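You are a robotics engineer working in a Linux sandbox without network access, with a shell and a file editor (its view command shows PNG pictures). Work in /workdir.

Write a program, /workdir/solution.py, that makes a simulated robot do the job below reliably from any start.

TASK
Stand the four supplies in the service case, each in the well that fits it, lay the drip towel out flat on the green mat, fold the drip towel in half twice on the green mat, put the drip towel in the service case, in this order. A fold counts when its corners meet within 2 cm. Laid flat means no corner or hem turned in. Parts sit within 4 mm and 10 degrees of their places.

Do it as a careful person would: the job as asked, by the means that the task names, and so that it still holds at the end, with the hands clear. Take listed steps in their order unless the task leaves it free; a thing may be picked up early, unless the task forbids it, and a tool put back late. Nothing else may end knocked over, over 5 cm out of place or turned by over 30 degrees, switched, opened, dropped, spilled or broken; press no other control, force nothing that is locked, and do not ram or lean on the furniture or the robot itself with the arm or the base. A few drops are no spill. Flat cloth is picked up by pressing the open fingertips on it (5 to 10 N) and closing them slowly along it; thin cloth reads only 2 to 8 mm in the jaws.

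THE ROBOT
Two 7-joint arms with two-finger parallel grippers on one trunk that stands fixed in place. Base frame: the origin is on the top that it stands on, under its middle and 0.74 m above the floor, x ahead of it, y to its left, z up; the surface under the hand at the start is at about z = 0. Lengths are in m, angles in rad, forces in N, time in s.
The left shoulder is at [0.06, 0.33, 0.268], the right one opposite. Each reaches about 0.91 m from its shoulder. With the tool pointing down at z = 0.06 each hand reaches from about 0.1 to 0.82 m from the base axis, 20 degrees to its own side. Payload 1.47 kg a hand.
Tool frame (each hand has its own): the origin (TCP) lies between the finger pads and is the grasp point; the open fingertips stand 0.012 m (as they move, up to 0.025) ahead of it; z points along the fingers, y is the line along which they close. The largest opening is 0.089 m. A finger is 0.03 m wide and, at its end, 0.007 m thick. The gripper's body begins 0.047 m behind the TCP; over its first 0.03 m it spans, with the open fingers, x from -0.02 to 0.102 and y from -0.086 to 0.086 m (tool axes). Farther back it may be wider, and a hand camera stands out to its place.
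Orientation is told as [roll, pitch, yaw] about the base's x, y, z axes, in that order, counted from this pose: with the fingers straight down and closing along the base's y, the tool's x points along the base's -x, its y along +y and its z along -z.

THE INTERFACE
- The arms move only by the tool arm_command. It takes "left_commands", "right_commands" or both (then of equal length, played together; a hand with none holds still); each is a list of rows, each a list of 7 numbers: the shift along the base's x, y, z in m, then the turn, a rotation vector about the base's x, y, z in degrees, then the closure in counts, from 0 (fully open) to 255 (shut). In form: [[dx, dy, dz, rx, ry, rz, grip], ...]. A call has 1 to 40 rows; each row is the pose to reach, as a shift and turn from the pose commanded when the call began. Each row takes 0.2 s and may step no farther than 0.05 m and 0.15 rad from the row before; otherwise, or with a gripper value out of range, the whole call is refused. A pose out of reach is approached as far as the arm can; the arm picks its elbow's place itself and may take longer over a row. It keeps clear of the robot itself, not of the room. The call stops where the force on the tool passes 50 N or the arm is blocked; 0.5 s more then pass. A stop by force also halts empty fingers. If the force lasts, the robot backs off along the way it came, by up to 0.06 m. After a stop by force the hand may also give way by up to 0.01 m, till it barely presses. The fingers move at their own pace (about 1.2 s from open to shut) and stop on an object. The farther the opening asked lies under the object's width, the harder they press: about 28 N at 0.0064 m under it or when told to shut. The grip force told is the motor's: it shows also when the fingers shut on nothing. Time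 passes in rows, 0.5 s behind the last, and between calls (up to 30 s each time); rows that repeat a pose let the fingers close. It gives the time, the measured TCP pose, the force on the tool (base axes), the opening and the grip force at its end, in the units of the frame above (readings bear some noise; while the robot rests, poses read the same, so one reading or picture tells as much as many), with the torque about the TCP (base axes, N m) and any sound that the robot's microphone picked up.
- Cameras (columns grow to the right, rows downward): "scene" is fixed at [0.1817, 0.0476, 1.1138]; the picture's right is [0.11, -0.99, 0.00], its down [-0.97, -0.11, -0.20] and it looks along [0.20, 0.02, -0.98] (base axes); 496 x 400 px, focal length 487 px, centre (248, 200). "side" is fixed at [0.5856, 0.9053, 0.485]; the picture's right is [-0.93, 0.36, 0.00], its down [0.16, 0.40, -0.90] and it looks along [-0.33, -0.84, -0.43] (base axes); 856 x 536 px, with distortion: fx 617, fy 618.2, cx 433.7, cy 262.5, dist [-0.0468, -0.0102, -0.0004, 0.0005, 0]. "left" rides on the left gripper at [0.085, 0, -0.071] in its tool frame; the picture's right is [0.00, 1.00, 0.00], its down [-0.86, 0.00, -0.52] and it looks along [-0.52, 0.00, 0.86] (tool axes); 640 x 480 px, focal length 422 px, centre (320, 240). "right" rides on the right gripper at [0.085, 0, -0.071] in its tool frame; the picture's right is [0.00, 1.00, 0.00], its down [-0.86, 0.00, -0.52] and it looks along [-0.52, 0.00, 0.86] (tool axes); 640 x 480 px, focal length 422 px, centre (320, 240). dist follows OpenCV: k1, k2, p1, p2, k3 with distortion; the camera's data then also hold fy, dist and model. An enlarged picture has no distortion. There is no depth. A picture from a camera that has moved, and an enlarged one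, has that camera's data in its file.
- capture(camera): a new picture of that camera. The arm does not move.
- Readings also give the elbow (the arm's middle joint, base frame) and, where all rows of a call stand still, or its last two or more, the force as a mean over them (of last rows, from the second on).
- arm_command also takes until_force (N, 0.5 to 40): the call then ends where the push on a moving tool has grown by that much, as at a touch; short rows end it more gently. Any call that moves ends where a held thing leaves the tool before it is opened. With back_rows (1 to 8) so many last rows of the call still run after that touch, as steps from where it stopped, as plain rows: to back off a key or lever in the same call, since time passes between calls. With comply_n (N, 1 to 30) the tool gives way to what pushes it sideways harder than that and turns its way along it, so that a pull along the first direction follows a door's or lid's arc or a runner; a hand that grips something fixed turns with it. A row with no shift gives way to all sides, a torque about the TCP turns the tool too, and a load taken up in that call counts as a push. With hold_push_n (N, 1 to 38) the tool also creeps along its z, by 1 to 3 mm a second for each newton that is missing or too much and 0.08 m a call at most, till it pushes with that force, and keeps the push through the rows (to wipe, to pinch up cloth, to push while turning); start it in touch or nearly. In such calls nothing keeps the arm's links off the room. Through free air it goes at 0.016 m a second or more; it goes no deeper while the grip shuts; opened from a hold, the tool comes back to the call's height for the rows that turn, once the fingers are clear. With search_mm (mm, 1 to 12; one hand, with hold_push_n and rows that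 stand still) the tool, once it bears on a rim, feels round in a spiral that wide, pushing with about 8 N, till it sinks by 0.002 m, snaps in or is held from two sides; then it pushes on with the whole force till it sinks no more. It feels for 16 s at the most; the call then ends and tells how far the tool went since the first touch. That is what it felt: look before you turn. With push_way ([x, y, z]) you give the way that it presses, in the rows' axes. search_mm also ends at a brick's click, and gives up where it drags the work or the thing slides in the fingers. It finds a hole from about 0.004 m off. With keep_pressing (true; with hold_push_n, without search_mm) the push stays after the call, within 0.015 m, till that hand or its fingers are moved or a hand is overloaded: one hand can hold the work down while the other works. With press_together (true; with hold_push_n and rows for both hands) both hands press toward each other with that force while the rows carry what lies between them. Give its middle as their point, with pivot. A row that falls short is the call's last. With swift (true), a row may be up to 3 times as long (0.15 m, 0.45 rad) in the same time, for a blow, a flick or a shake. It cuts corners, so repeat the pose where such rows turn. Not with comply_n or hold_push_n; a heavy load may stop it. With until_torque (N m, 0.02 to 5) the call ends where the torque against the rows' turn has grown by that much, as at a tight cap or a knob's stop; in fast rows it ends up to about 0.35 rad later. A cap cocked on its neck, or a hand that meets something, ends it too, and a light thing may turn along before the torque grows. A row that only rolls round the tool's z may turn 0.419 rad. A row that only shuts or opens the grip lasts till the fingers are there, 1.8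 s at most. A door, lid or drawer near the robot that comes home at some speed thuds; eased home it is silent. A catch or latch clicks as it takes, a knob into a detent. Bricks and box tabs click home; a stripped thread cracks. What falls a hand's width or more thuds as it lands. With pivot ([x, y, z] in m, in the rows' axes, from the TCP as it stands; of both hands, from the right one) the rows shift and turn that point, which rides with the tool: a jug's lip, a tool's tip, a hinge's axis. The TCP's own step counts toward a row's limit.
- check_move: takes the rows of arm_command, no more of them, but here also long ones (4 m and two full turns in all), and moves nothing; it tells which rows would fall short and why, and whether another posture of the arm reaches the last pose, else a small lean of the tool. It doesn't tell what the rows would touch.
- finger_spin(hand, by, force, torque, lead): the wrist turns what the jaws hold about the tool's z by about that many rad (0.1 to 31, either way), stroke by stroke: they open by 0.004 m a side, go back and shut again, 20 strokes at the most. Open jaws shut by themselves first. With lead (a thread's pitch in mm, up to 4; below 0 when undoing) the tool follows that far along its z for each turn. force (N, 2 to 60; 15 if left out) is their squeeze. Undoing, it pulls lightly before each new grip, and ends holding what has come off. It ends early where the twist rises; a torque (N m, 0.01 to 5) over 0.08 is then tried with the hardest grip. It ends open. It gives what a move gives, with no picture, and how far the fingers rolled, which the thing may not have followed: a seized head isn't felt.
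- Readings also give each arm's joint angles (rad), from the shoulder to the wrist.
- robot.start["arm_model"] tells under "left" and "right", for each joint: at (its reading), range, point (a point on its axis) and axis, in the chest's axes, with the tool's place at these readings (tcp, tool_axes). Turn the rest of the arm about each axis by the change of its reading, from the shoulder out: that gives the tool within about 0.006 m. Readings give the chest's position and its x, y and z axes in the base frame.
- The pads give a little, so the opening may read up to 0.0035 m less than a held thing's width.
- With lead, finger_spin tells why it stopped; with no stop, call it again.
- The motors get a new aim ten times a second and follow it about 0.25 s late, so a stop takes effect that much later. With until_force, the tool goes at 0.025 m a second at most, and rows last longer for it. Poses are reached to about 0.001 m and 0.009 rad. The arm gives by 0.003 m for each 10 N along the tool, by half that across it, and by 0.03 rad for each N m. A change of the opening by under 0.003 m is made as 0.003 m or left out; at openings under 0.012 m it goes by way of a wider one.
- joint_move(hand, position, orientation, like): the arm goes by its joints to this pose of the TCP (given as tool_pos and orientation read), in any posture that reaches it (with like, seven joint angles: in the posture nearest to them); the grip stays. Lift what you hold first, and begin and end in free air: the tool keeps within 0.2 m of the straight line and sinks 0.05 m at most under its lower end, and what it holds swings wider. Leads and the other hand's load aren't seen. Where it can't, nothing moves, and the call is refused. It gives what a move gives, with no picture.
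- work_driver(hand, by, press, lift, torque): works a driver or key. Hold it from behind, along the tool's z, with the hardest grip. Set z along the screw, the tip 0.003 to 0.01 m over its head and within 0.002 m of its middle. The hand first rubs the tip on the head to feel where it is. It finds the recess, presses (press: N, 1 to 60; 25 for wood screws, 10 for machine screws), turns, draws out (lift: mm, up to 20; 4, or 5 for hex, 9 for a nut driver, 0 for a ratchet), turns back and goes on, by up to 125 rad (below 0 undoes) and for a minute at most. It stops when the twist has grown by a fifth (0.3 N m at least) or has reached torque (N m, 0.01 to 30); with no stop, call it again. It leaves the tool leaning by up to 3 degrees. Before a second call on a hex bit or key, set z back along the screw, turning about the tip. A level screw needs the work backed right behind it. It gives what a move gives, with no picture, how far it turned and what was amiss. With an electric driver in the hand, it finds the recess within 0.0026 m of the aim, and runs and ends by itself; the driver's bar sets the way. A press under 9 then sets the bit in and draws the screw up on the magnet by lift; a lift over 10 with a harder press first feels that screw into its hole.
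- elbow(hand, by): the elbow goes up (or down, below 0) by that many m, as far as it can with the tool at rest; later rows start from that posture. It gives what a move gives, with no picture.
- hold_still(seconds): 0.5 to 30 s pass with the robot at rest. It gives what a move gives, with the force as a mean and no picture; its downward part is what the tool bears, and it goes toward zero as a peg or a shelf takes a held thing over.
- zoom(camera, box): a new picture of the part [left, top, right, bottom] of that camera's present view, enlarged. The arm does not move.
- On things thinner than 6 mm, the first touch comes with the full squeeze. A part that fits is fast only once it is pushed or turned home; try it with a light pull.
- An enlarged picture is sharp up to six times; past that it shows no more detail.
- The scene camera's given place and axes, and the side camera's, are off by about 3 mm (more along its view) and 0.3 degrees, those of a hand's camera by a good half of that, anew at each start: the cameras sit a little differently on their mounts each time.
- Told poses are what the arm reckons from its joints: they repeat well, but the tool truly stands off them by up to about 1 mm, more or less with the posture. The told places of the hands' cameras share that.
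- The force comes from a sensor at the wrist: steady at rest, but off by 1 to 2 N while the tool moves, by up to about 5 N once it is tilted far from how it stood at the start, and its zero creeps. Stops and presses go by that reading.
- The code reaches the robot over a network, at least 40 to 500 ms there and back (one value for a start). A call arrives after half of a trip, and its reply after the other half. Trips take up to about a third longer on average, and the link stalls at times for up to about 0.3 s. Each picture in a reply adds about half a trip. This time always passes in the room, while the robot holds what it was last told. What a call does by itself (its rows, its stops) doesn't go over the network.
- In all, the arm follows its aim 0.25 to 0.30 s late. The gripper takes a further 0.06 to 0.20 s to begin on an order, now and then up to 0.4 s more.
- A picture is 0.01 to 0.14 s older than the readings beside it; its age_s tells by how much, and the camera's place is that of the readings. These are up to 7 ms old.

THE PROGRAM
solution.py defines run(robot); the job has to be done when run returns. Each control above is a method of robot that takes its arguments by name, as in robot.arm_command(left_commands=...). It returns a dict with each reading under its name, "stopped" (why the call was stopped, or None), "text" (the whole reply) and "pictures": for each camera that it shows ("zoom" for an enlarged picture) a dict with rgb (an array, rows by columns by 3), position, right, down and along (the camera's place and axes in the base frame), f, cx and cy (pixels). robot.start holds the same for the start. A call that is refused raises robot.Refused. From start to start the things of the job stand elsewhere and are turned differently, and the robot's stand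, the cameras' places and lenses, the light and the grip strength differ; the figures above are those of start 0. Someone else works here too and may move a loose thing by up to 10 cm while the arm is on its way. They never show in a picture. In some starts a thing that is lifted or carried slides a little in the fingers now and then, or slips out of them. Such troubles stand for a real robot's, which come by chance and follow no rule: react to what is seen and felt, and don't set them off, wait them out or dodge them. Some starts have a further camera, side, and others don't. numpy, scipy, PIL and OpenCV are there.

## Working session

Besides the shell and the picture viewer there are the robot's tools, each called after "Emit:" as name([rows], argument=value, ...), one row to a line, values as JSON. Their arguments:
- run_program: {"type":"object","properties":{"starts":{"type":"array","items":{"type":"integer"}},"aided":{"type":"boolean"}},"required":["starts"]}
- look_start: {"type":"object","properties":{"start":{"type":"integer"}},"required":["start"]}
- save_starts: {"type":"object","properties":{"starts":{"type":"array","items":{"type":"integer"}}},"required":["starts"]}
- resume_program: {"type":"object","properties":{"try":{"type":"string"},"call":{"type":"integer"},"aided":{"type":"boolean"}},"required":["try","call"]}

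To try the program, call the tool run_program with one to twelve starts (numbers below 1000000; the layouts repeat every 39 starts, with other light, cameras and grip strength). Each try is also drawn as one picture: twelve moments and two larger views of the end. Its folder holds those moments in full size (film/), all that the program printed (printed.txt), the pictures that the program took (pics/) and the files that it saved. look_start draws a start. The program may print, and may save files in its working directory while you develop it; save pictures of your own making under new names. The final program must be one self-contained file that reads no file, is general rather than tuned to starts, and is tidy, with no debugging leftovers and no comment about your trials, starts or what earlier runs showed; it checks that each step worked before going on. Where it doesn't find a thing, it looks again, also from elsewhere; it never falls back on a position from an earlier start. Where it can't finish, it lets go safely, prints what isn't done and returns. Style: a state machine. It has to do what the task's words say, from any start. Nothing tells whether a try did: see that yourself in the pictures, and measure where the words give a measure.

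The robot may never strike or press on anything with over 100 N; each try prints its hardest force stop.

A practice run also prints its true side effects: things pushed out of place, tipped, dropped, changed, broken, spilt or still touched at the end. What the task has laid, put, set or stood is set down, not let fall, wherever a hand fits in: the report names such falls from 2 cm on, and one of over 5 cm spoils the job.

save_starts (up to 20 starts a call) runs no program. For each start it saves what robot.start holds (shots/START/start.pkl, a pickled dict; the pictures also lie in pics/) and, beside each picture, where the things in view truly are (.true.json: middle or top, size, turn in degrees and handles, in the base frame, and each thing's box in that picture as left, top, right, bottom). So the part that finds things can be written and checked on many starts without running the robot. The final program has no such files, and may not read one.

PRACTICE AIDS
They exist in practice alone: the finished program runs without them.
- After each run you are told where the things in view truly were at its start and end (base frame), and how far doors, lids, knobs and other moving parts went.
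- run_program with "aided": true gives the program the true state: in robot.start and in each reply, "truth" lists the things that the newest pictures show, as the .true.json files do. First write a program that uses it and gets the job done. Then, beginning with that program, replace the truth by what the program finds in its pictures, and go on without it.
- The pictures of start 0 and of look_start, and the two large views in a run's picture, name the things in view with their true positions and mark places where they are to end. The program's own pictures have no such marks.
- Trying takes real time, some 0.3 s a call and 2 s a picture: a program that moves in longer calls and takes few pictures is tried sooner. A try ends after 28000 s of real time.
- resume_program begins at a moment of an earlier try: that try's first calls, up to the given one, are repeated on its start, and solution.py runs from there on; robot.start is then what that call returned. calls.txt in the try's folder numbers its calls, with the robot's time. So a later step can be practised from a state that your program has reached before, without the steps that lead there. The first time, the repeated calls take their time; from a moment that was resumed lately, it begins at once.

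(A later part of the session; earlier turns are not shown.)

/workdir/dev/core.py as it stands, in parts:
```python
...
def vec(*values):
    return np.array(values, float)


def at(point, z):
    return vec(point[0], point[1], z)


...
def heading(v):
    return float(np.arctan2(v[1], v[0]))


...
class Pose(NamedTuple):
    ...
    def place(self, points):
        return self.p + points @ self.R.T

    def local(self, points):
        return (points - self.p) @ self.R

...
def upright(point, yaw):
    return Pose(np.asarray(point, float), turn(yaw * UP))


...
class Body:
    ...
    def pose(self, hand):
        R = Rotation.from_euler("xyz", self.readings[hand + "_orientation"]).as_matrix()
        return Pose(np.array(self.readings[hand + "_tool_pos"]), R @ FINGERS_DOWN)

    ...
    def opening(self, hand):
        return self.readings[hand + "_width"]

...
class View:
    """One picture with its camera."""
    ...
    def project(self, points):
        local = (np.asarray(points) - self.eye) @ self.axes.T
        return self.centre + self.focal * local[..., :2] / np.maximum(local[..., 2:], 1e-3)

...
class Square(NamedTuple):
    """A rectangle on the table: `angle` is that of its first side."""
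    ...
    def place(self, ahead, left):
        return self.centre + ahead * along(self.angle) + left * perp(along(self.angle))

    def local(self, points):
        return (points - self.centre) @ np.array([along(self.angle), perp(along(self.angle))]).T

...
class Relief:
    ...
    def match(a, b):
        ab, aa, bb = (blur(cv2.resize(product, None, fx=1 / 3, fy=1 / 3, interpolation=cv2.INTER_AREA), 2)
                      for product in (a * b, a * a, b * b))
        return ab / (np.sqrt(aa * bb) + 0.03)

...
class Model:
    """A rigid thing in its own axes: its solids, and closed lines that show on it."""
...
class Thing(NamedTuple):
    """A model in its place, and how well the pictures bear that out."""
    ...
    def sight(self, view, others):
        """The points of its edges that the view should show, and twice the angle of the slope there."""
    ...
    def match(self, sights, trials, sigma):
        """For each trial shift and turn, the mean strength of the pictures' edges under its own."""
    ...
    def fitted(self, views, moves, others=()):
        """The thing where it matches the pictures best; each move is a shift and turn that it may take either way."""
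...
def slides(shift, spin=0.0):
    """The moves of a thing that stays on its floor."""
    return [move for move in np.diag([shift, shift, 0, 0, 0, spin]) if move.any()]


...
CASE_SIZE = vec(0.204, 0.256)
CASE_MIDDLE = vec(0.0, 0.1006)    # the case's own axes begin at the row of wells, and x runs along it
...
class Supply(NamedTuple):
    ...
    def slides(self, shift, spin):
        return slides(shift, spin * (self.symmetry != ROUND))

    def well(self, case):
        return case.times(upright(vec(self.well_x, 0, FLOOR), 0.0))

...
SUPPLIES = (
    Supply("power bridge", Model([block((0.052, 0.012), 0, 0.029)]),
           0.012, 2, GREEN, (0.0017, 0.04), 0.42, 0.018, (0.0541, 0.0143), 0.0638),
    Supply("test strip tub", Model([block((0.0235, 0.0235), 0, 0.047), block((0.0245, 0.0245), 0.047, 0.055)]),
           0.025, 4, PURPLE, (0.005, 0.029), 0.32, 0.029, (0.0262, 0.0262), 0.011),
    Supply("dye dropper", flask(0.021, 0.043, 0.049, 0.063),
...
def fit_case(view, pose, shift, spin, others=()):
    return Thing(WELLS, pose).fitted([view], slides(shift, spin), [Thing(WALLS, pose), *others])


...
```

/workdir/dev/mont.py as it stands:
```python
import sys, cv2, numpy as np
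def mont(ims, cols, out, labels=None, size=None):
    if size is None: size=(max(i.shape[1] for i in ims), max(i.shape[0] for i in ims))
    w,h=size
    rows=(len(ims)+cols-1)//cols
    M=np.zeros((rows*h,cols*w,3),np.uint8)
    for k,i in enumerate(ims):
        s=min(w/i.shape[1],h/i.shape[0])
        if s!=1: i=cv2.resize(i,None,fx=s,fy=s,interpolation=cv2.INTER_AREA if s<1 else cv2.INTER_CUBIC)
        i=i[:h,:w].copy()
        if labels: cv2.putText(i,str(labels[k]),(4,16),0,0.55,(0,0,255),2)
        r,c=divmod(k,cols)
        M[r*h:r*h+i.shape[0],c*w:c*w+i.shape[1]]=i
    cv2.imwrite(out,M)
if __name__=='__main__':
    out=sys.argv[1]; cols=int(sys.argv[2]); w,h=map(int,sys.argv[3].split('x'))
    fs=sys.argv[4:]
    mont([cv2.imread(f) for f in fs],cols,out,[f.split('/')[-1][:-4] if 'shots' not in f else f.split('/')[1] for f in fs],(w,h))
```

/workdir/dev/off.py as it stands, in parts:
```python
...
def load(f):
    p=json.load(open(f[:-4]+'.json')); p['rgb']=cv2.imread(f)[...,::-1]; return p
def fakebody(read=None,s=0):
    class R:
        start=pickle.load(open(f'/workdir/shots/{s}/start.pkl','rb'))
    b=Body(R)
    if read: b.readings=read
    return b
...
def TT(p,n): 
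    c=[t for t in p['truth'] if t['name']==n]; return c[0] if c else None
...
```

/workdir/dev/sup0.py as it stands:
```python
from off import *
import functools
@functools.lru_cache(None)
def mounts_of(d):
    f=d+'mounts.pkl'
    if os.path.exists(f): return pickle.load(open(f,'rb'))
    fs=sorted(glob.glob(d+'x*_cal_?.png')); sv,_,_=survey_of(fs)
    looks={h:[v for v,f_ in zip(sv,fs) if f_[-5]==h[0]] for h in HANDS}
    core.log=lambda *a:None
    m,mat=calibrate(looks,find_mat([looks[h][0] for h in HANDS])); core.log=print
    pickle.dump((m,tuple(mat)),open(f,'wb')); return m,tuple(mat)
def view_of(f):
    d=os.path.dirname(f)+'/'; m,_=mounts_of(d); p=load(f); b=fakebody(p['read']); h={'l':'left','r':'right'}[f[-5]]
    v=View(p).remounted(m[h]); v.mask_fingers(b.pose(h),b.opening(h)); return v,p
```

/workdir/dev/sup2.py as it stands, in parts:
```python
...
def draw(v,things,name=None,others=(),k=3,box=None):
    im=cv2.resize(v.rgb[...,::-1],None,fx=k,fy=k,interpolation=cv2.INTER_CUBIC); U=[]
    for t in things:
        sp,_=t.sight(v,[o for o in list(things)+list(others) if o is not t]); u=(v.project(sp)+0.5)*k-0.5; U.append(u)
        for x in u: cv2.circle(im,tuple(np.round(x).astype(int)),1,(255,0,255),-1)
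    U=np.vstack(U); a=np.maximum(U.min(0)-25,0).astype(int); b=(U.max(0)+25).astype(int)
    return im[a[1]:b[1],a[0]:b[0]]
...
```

View /workdir/dev/m0.png

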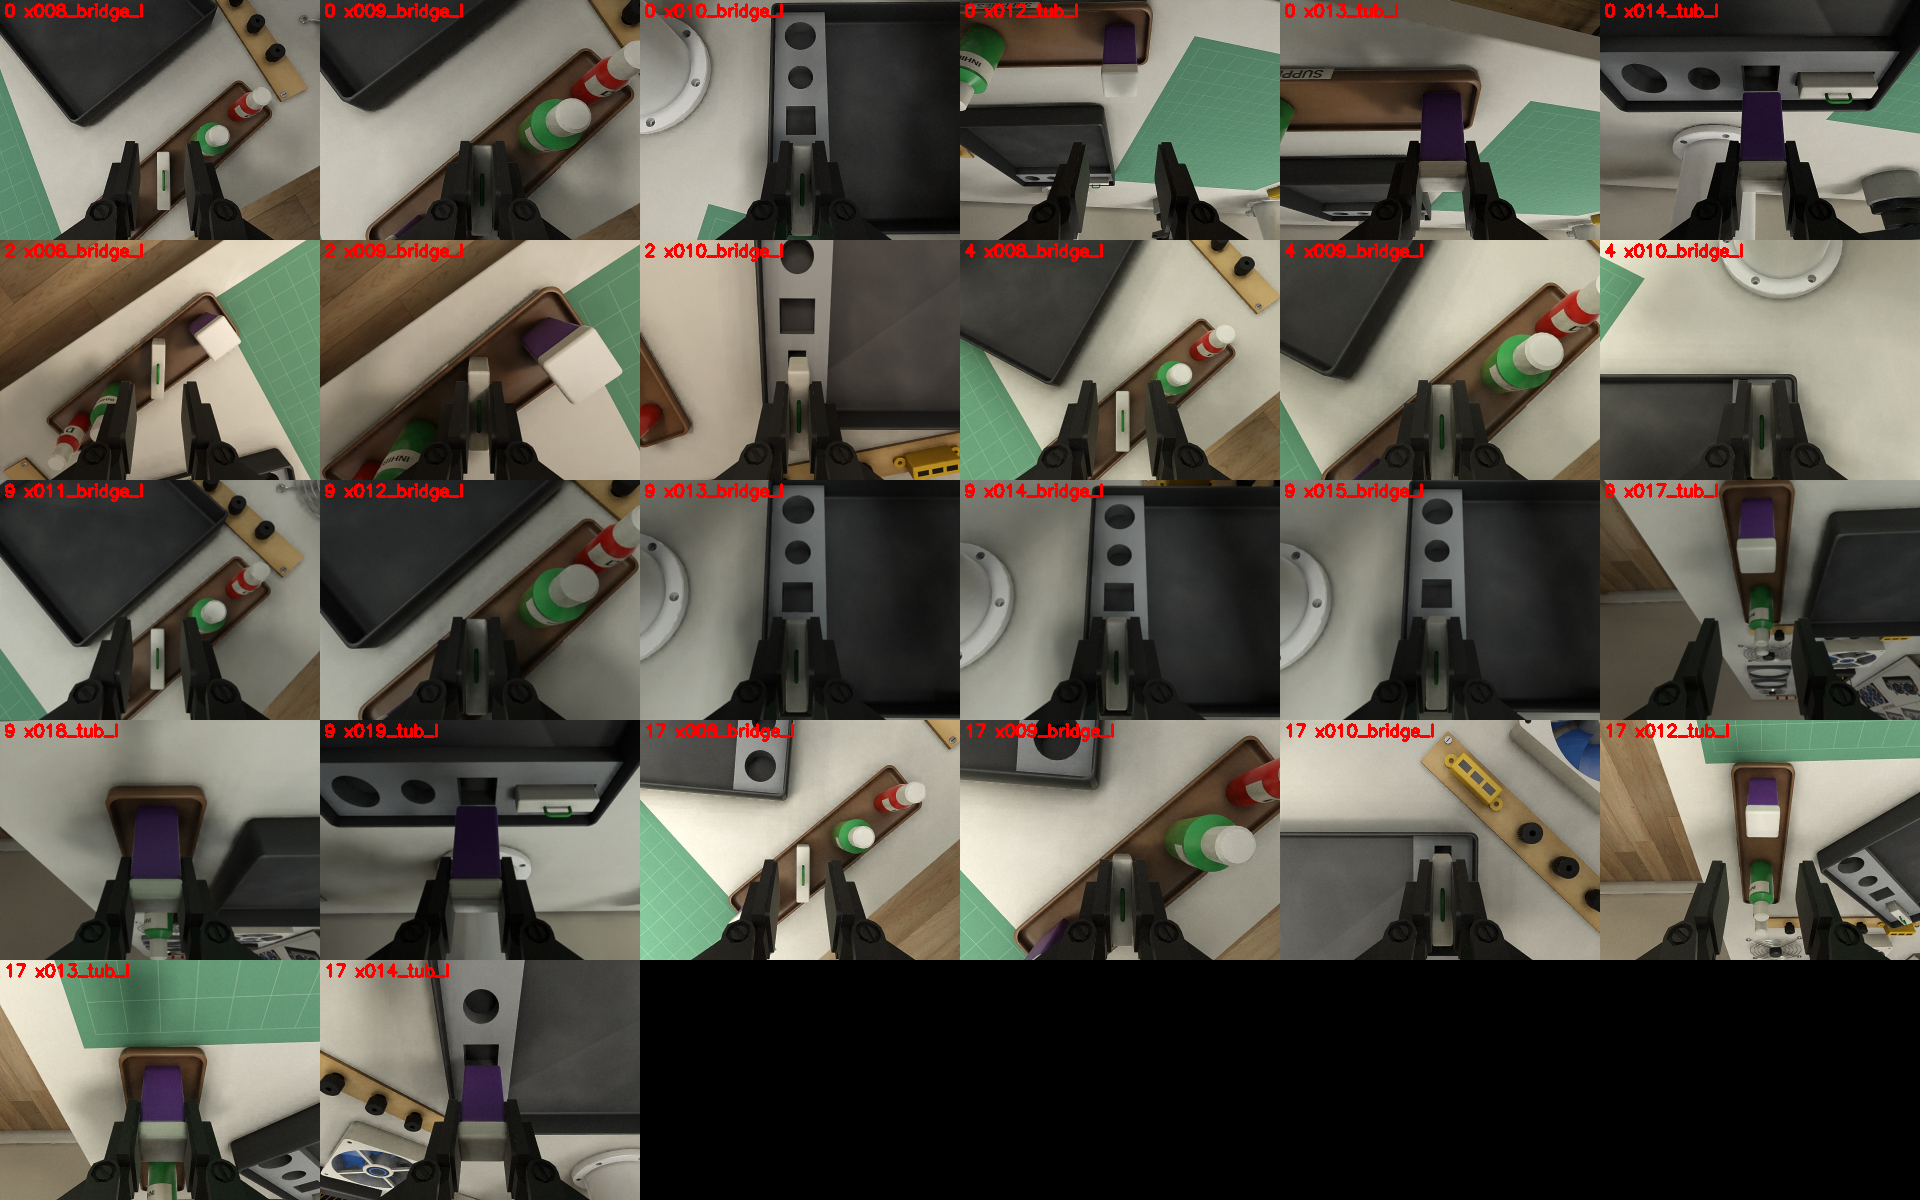

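```bash
cd /workdir/dev; cat > sup4.py <<'E'
from sup0 import *
from sup2 import draw
from mont import mont
RUN=sys.argv[1]
def body_of(p): return fakebody(p['read'])
def tpose(t,z=None):
    return upright(vec(t['centre'][0],t['centre'][1],t['foot_top_z'][0] if z is None else z),np.radians(t['yaw']))
def case_pose(p):
    c=[t for t in p['truth'] if t['name']=='service case' and 'centre' in t]
    if not c: return None
    sq=Square(np.array(c[0]['centre'][:2]),np.radians(c[0]['yaw']),CASE_SIZE); return upright(at(sq.place(*-CASE_MIDDLE),0),sq.angle)
if __name__=='__main__':
  for s in SUPPLIES:
    if s.name.split()[-1] not in sys.argv[2]: continue
    ims=[];lab=[]
    for d in sorted(glob.glob(f'/workdir/runs/{RUN}_start*/')):
        fs=sorted(glob.glob(d+f'x*_{s.name.split()[-1]}_l.png'))[:3]
        out=[]
        for k,f in enumerate(fs):
            v,p=view_of(f); H=body_of(p).pose('left'); t=TT(p,s.name)
            if not t: out.append('none'); continue
            T=tpose(t); ax=upright(H.p*0,heading(H.R[:,1])-np.pi/2)
            F=Thing(s.model,T).fitted([v],s.slides(0.005,0.05) if k==0 else slides(0.005))
            o=f"k{k} e{np.round(1000*ax.local(F.pose.p-T.p)[:2],1)} s{F.score:.2f}"
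            if k==0: o=f"pitch {np.arcsin(-ax.local(H.R[:,2])[0]):.2f} "+o
            if k==2 and case_pose(p):
                C=case_pose(p); G=fit_case(v,C,0.005,0.015,[F]); o+=f" case e{np.round(1000*ax.local(s.well(G.pose).p-s.well(C).p)[:2],1)} s{G.score:.2f}"
            out.append(o); ims.append(draw(v,[F],k=2)); lab.append(d.split('start')[-1]+str(k))
        print(d.split('start')[-1],' | '.join(out))
    mont(ims,9,'/workdir/dev/m0.png',lab,(200,300))
E
python3 sup4.py 028 bridge; cp m0.png m1.png; python3 sup4.py 028 tub
```

```text
0/ pitch 0.75 k0 e[-1.3  1.9] s0.71 | k1 e[-1.6  0.8] s0.29 | k2 e[-1.   1.2] s0.27 case e[-1.1  1.9] s0.74
10/ pitch -0.45 k0 e[ 1.7 -1.6] s0.54 | k1 e[ 2.5 -1.6] s0.32 | k2 e[ 2.3 -1.1] s0.39 case e[ 0.6 -0.3] s0.56
14/ pitch -0.45 k0 e[ 2.  -2.9] s0.54 | k1 e[ 3.2 -2.6] s0.24 | k2 e[ 3.3 -2.5] s0.44 case e[ 3.4 -1.9] s0.53
17/ pitch 0.50 k0 e[-1.6 -1. ] s0.72 | k1 e[-0.8 -1.3] s0.39 | k2 e[-1.8 -1. ] s0.39 case e[-2.2 -1.8] s0.47
2/ pitch 0.25 k0 e[ 0.5 -0.1] s0.65 | k1 e[1.1 0.1] s0.53 | k2 e[1.4 0.9] s0.44 case e[1.8 0.6] s0.73
21/ pitch 0.00 k0 e[0.9 1. ] s0.61 | k1 e[-0.2  1.9] s0.53 | k2 e[1.6 2.4] s0.33 case e[0.7 1.8] s0.63
24/ pitch 0.24 k0 e[ 0.9 -1.7] s0.60 | k1 e[ 1.9 -1.8] s0.45 | k2 e[-0.3 -1.2] s0.39 case e[ 0.1 -1.4] s0.46
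29/ pitch 0.75 k0 e[ 0.6 -1.6] s0.69 | k1 e[-0.  -1.4] s0.32 | k2 e[ 0.  -0.2] s0.20 case e[ 0.3 -1.3] s0.75
35/ pitch -0.45 k0 e[-0.5 -2.3] s0.54 | k1 e[ 2.2 -2.9] s0.27 | k2 e[ 0.6 -3.3] s0.44 case e[-0.8 -2.5] s0.58
38/ pitch 0.75 k0 e[-0.3  0.6] s0.71 | k1 e[-0.7  2.1] s0.21 | k2 e[-1.6  0.1] s0.22 case e[0. 0.] s0.00
4/ pitch 0.75 k0 e[-0.7  0.7] s0.71 | k1 e[-0.3 -0.3] s0.22 | k2 e[0.1 0.3] s0.29 case e[0. 0.] s0.00
9/ pitch 0.75 k0 e[ 0.9 -0.4] s0.66 | k1 e[0.8 1.5] s0.22 | k2 e[ 1.1 -2.8] s0.19 case e[-0.6  0.1] s0.67
0/ pitch -0.45 k0 e[-0.7  1.7] s0.39 | k1 e[-2.7  1.7] s0.32 | k2 e[0.2 1.8] s0.45 case e[-0.7  1.4] s0.64
10/ pitch 0.25 k0 e[-0.8  0.6] s0.60 | k1 e[-0.9 -0.5] s0.39 | k2 e[-0.5 -1. ] s0.48 case e[-0.2 -1.2] s0.69
14/ pitch -0.20 k0 e[ 0.7 -1.6] s0.56 | k1 e[-0.5 -1.9] s0.32 | k2 e[ 3.  -1.5] s0.32 case e[ 1.8 -1.4] s0.53
17/ pitch -0.20 k0 e[-1.9  0.1] s0.58 | k1 e[-3.4 -0.3] s0.37 | k2 e[-1.9 -0.2] s0.39 case e[-0.8 -0.2] s0.69
2/ 
21/ pitch 0.00 k0 e[-0.6  1.4] s0.38 | k1 e[-2.   1.2] s0.26 | k2 e[0.3 2.6] s0.31 case e[0.  1.7] s0.57
24/ pitch -0.01 k0 e[ 0.7 -1.2] s0.57 | k1 e[-0.9 -2.2] s0.25 | k2 e[-0.5 -1.7] s0.43 case e[-0.2 -2.1] s0.53
29/ pitch 0.75 k0 e[-0.5 -2.1] s0.71 | k1 e[0.1 1.1] s0.64 | k2 e[-0.5  1.2] s0.61 case e[-0.3 -1.3] s0.64
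35/ pitch -0.45 k0 e[-1.  -1.7] s0.42 | k1 e[-2. -2.] s0.32 | k2 e[-0.6 -1.1] s0.41 case e[-0.  -1.8] s0.58
38/ pitch 0.25 k0 e[-1.1  0.4] s0.59 | k1 e[-1.2  0.2] s0.38 | k2 e[-1.4  0.1] s0.46 case e[-1.6 -0.2] s0.62
4/ 
9/ pitch -0.45 k0 e[-0.2 -0.1] s0.49 | k1 e[-0.2  0.4] s0.28 | k2 e[ 1.  -0.4] s0.43 case e[-1.4 -0.7] s0.60
```

View /workdir/dev/m0.png

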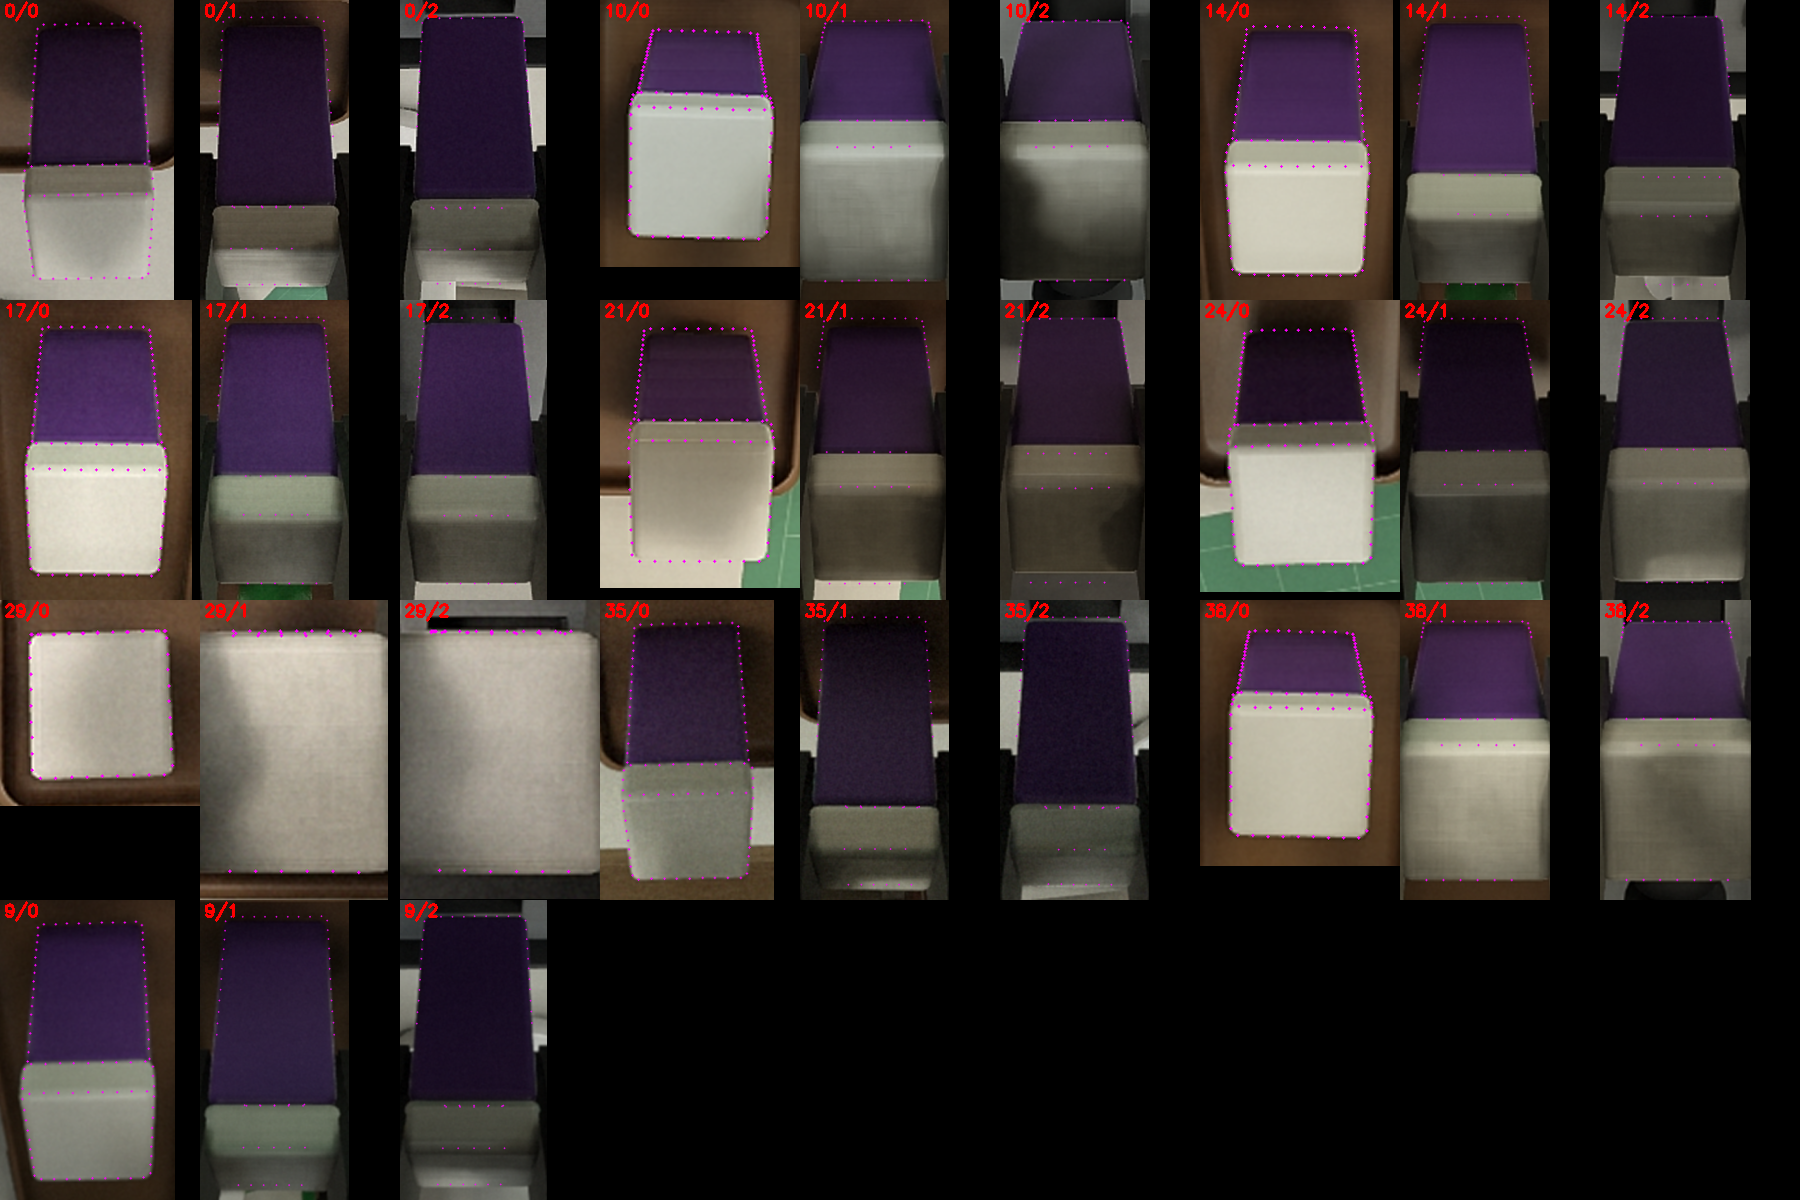

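```bash
cd /workdir/dev; cat > fin0.py <<'E'
from sup0 import *
from mont import mont
ims=[]
for S in (0,14):
    f=sorted(glob.glob(f'/workdir/runs/028_start{S}/x*_cal_l.png'))[2]; v,p=view_of(f); b=fakebody(p['read']); H=b.pose('left')
    v=View(p); k=3; im=cv2.resize(np.uint8(255*(v.rgb[...,::-1]/255.)**0.5),None,fx=k,fy=k,interpolation=cv2.INTER_CUBIC)
    w=b.opening('left'); print(w,H.local(v.eye),v.focal)
    for s in (-1,1):
        for x in (-0.015,0.015):
            for y in (0,0.007):
                for z in (0.012,0,-0.01,-0.02):
                    u=(v.project(H.place(vec(x,s*(w/2+y),z)))+0.5)*k-0.5; cv2.circle(im,tuple(np.int32(u)),3,(0,0,255) if z==0.012 else (255,0,0),-1)
    ims.append(im[780:])
cv2.imwrite('m0.png',np.vstack(ims))
for S in range(0,39,4):
    st=pickle.load(open(f'/workdir/shots/{S}/start.pkl','rb')); b=fakebody(s=S); v=View(st['pictures']['left']); H=b.pose('left'); print(S,H.local(v.eye),v.axes[2]@H.R,v.focal,v.rgb.shape)
E
python3 fin0.py
```

```text
0.0887 [ 0.085 -0.    -0.07 ] 421.5
0.0889 [ 0.085  0.    -0.071] 421.5
0 [ 0.085  0.    -0.07 ] [-0.517 -0.     0.856] 421.5 (480, 640, 3)
4 [ 0.085  0.    -0.07 ] [-0.518 -0.     0.855] 421.5 (480, 640, 3)
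8 [ 0.085  0.    -0.07 ] [-0.518 -0.001  0.855] 421.5 (480, 640, 3)
12 [ 0.085 -0.    -0.07 ] [-0.515  0.001  0.857] 421.5 (480, 640, 3)
16 [ 0.085 -0.    -0.07 ] [-0.518  0.     0.856] 421.5 (480, 640, 3)
20 [ 0.085 -0.    -0.07 ] [-0.517  0.001  0.856] 421.5 (480, 640, 3)
24 [ 0.085 -0.    -0.071] [-0.517 -0.001  0.856] 421.5 (480, 640, 3)
28 [ 0.085 -0.    -0.07 ] [-0.518  0.     0.855] 421.5 (480, 640, 3)
32 [ 0.085  0.    -0.071] [-0.517  0.     0.856] 421.5 (480, 640, 3)
36 [ 0.085  0.    -0.07 ] [-0.516  0.     0.857] 421.5 (480, 640, 3)
```

View /workdir/dev/m0.png

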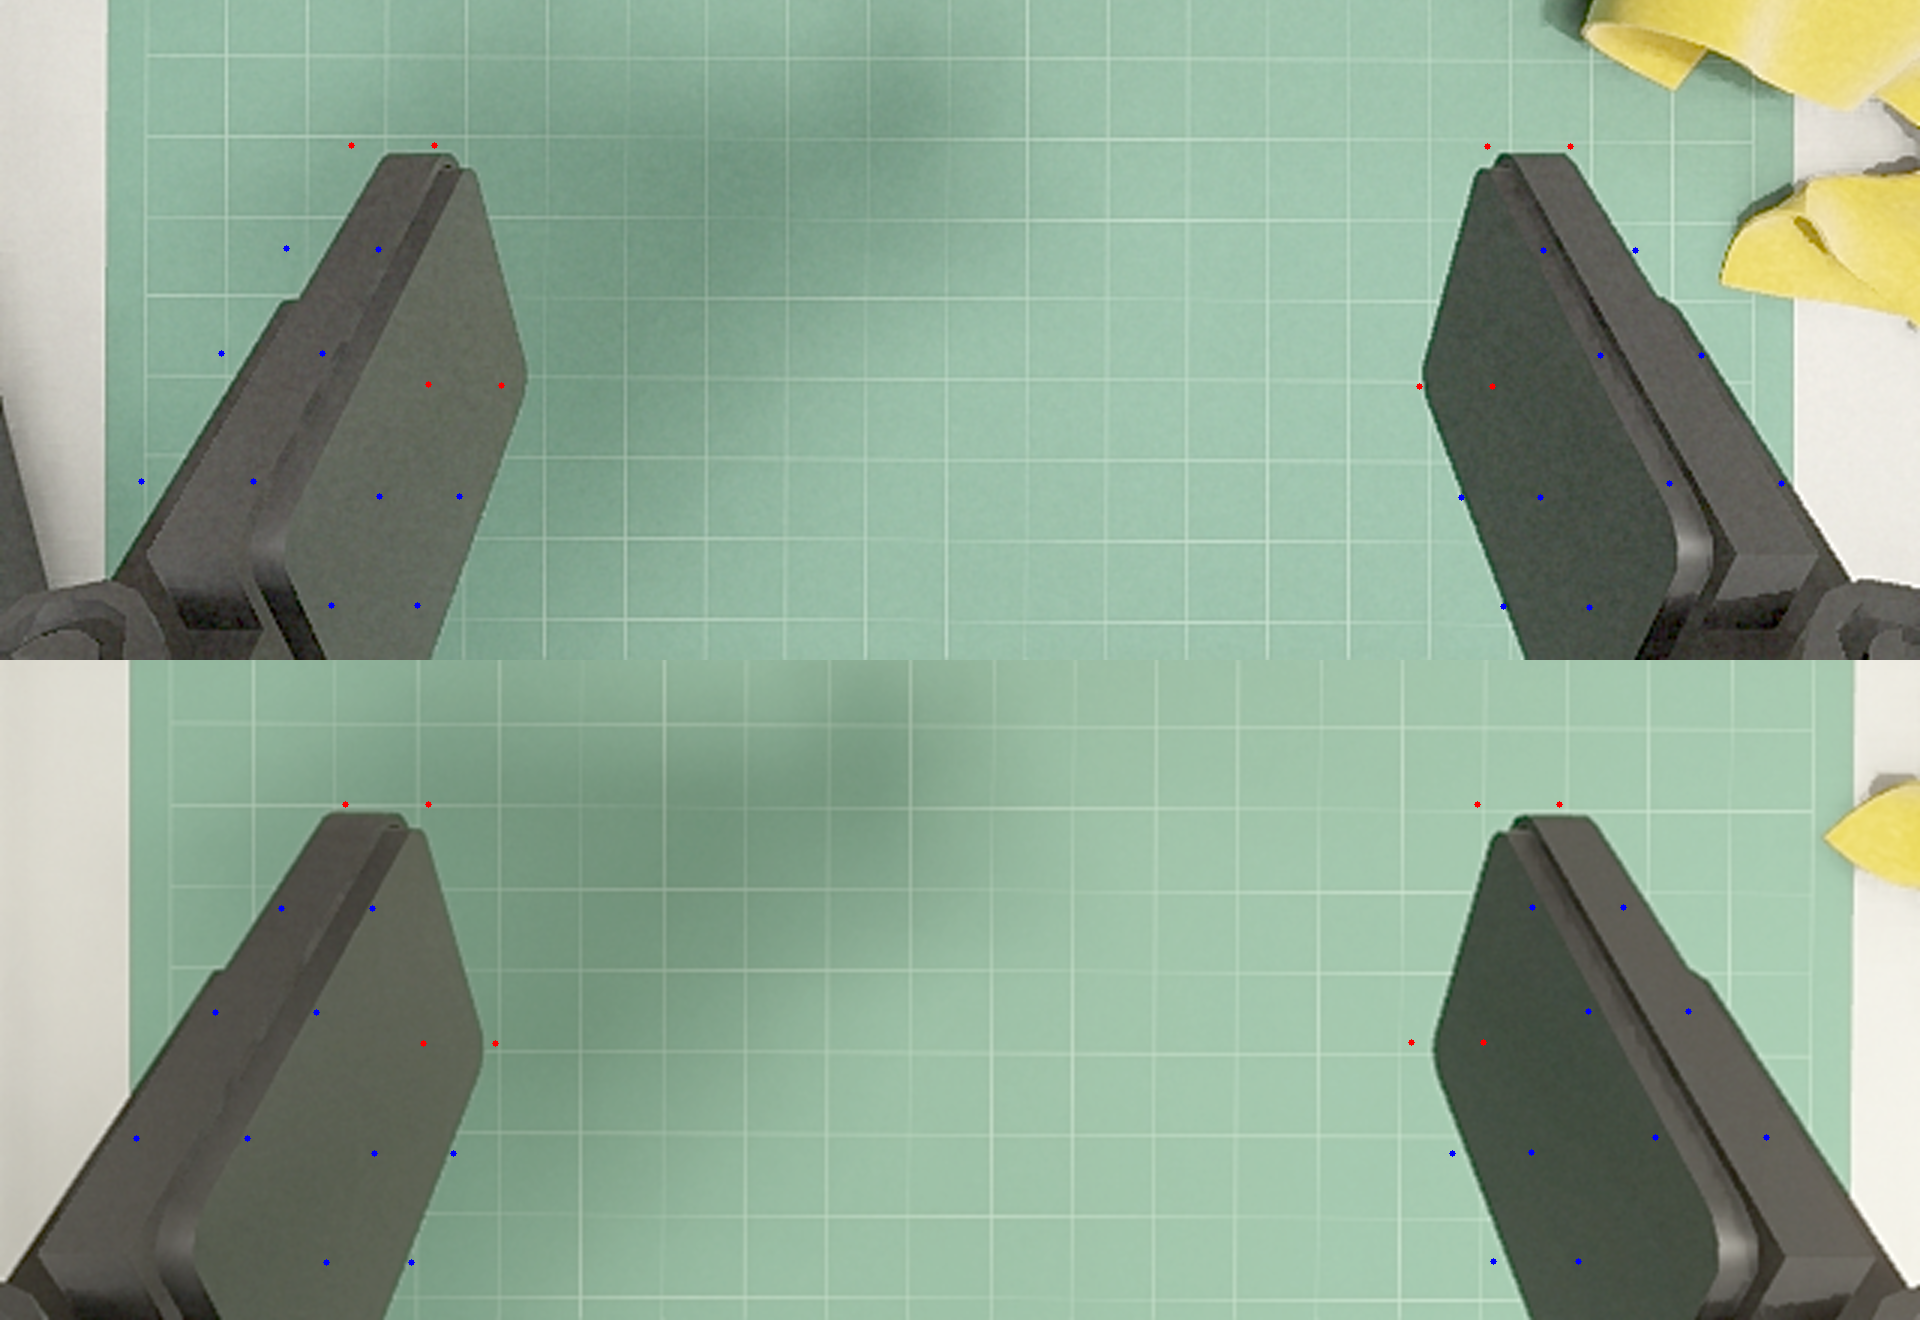

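```bash
cd /workdir/dev; cat > fin1.py <<'E'
from sup0 import *
from sup2 import draw
from mont import mont
def fingers(q):
    a,b,yi,yo,z,z2=q
    L=[]
    for s in (1,-1):
        line=np.array([(a,yo,-0.001),(a,yo,z),(a,yi+0.002,z),(a,yi,z2),(-b,yi,z2),(-b,yi,-0.02)])*(1,s,1)
        L.append(np.vstack([line,line[-2:0:-1]]))
    return Model([],L)
D=[]
for d in sorted(glob.glob('/workdir/runs/028_start*/')):
    for h in 'lr':
        f=sorted(glob.glob(d+f'x*_cal_{h}.png'))[2]; p=load(f); H=fakebody(p['read']).pose({'l':'left','r':'right'}[h]); D.append((View(p),H))
q=np.array([0.0145,0.0145,0.0443,0.0512,0.0115,0.0108])
mv=lambda H:[np.r_[0.006*ax,0,0,0] for ax in H.R.T]+[np.r_[0,0,0,0.012*ax] for ax in H.R.T[2:]]
for it in range(3):
    F=[Thing(fingers(q),H).fitted([v],mv(H)) for v,H in D]
    sh=np.array([H.local(f.pose.p) for f,(v,H) in zip(F,D)])*1000
    print(q*1000,'score',np.mean([f.score for f in F]).round(3),np.min([f.score for f in F]).round(3),sh.mean(0),sh.std(0))
    def val(q):
        m=fingers(q); return np.mean([(lambda t:t.match([(v,*t.sight(v,()))],np.zeros((1,6)),0.9)[0])(Thing(m,f.pose)) for f,(v,H) in zip(F,D)])
    for k in range(6):
        ds=np.linspace(-1,1,11)*0.0006; q[k]+=ds[np.argmax([val(q+x*np.eye(6)[k]) for x in ds])]
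print(q*1000); print(sh.T)
mont([draw(v,[f],k=3) for f,(v,H) in list(zip(F,D))[:4]],1,'/workdir/dev/m0.png',['']*4,(1400,400))
E
python3 fin1.py
```

```text
[14.5 14.5 44.3 51.2 11.5 10.8] score 0.579 0.541 [ 0.461  0.317 -0.083] [1.745 1.262 2.026]
[14.62 15.1  44.3  51.68 10.9  11.04] score 0.652 0.583 [ 0.475  0.292 -0.087] [1.746 1.277 2.057]
[14.62 15.1  44.3  51.68 10.9  11.04] score 0.652 0.583 [ 0.475  0.292 -0.087] [1.746 1.277 2.057]
[14.62 15.1  44.3  51.68 10.9  11.04]
[[-2.52   3.204 -0.48  -0.66   2.329  1.506  0.274 -0.869 -0.785  1.657  1.331  2.139  0.576 -1.898  0.13  -2.247 -0.88   0.507  0.524  0.944  1.755  2.691  4.186 -2.013]
 [ 1.427  0.117 -0.775 -2.064  0.471  0.803  1.299 -0.608 -0.732  2.369  2.012  1.146  2.567  0.583  0.439 -0.267  0.232 -2.655  0.783  0.085  0.453 -0.316 -1.694  1.327]
 [ 3.889 -0.345 -0.926  3.476 -1.997 -3.576  0.974  3.527  1.105 -0.856 -0.962  0.259 -0.117  0.657  0.068 -2.429  1.369 -4.166 -1.063  2.833 -1.629  0.079 -1.614 -0.637]]
```

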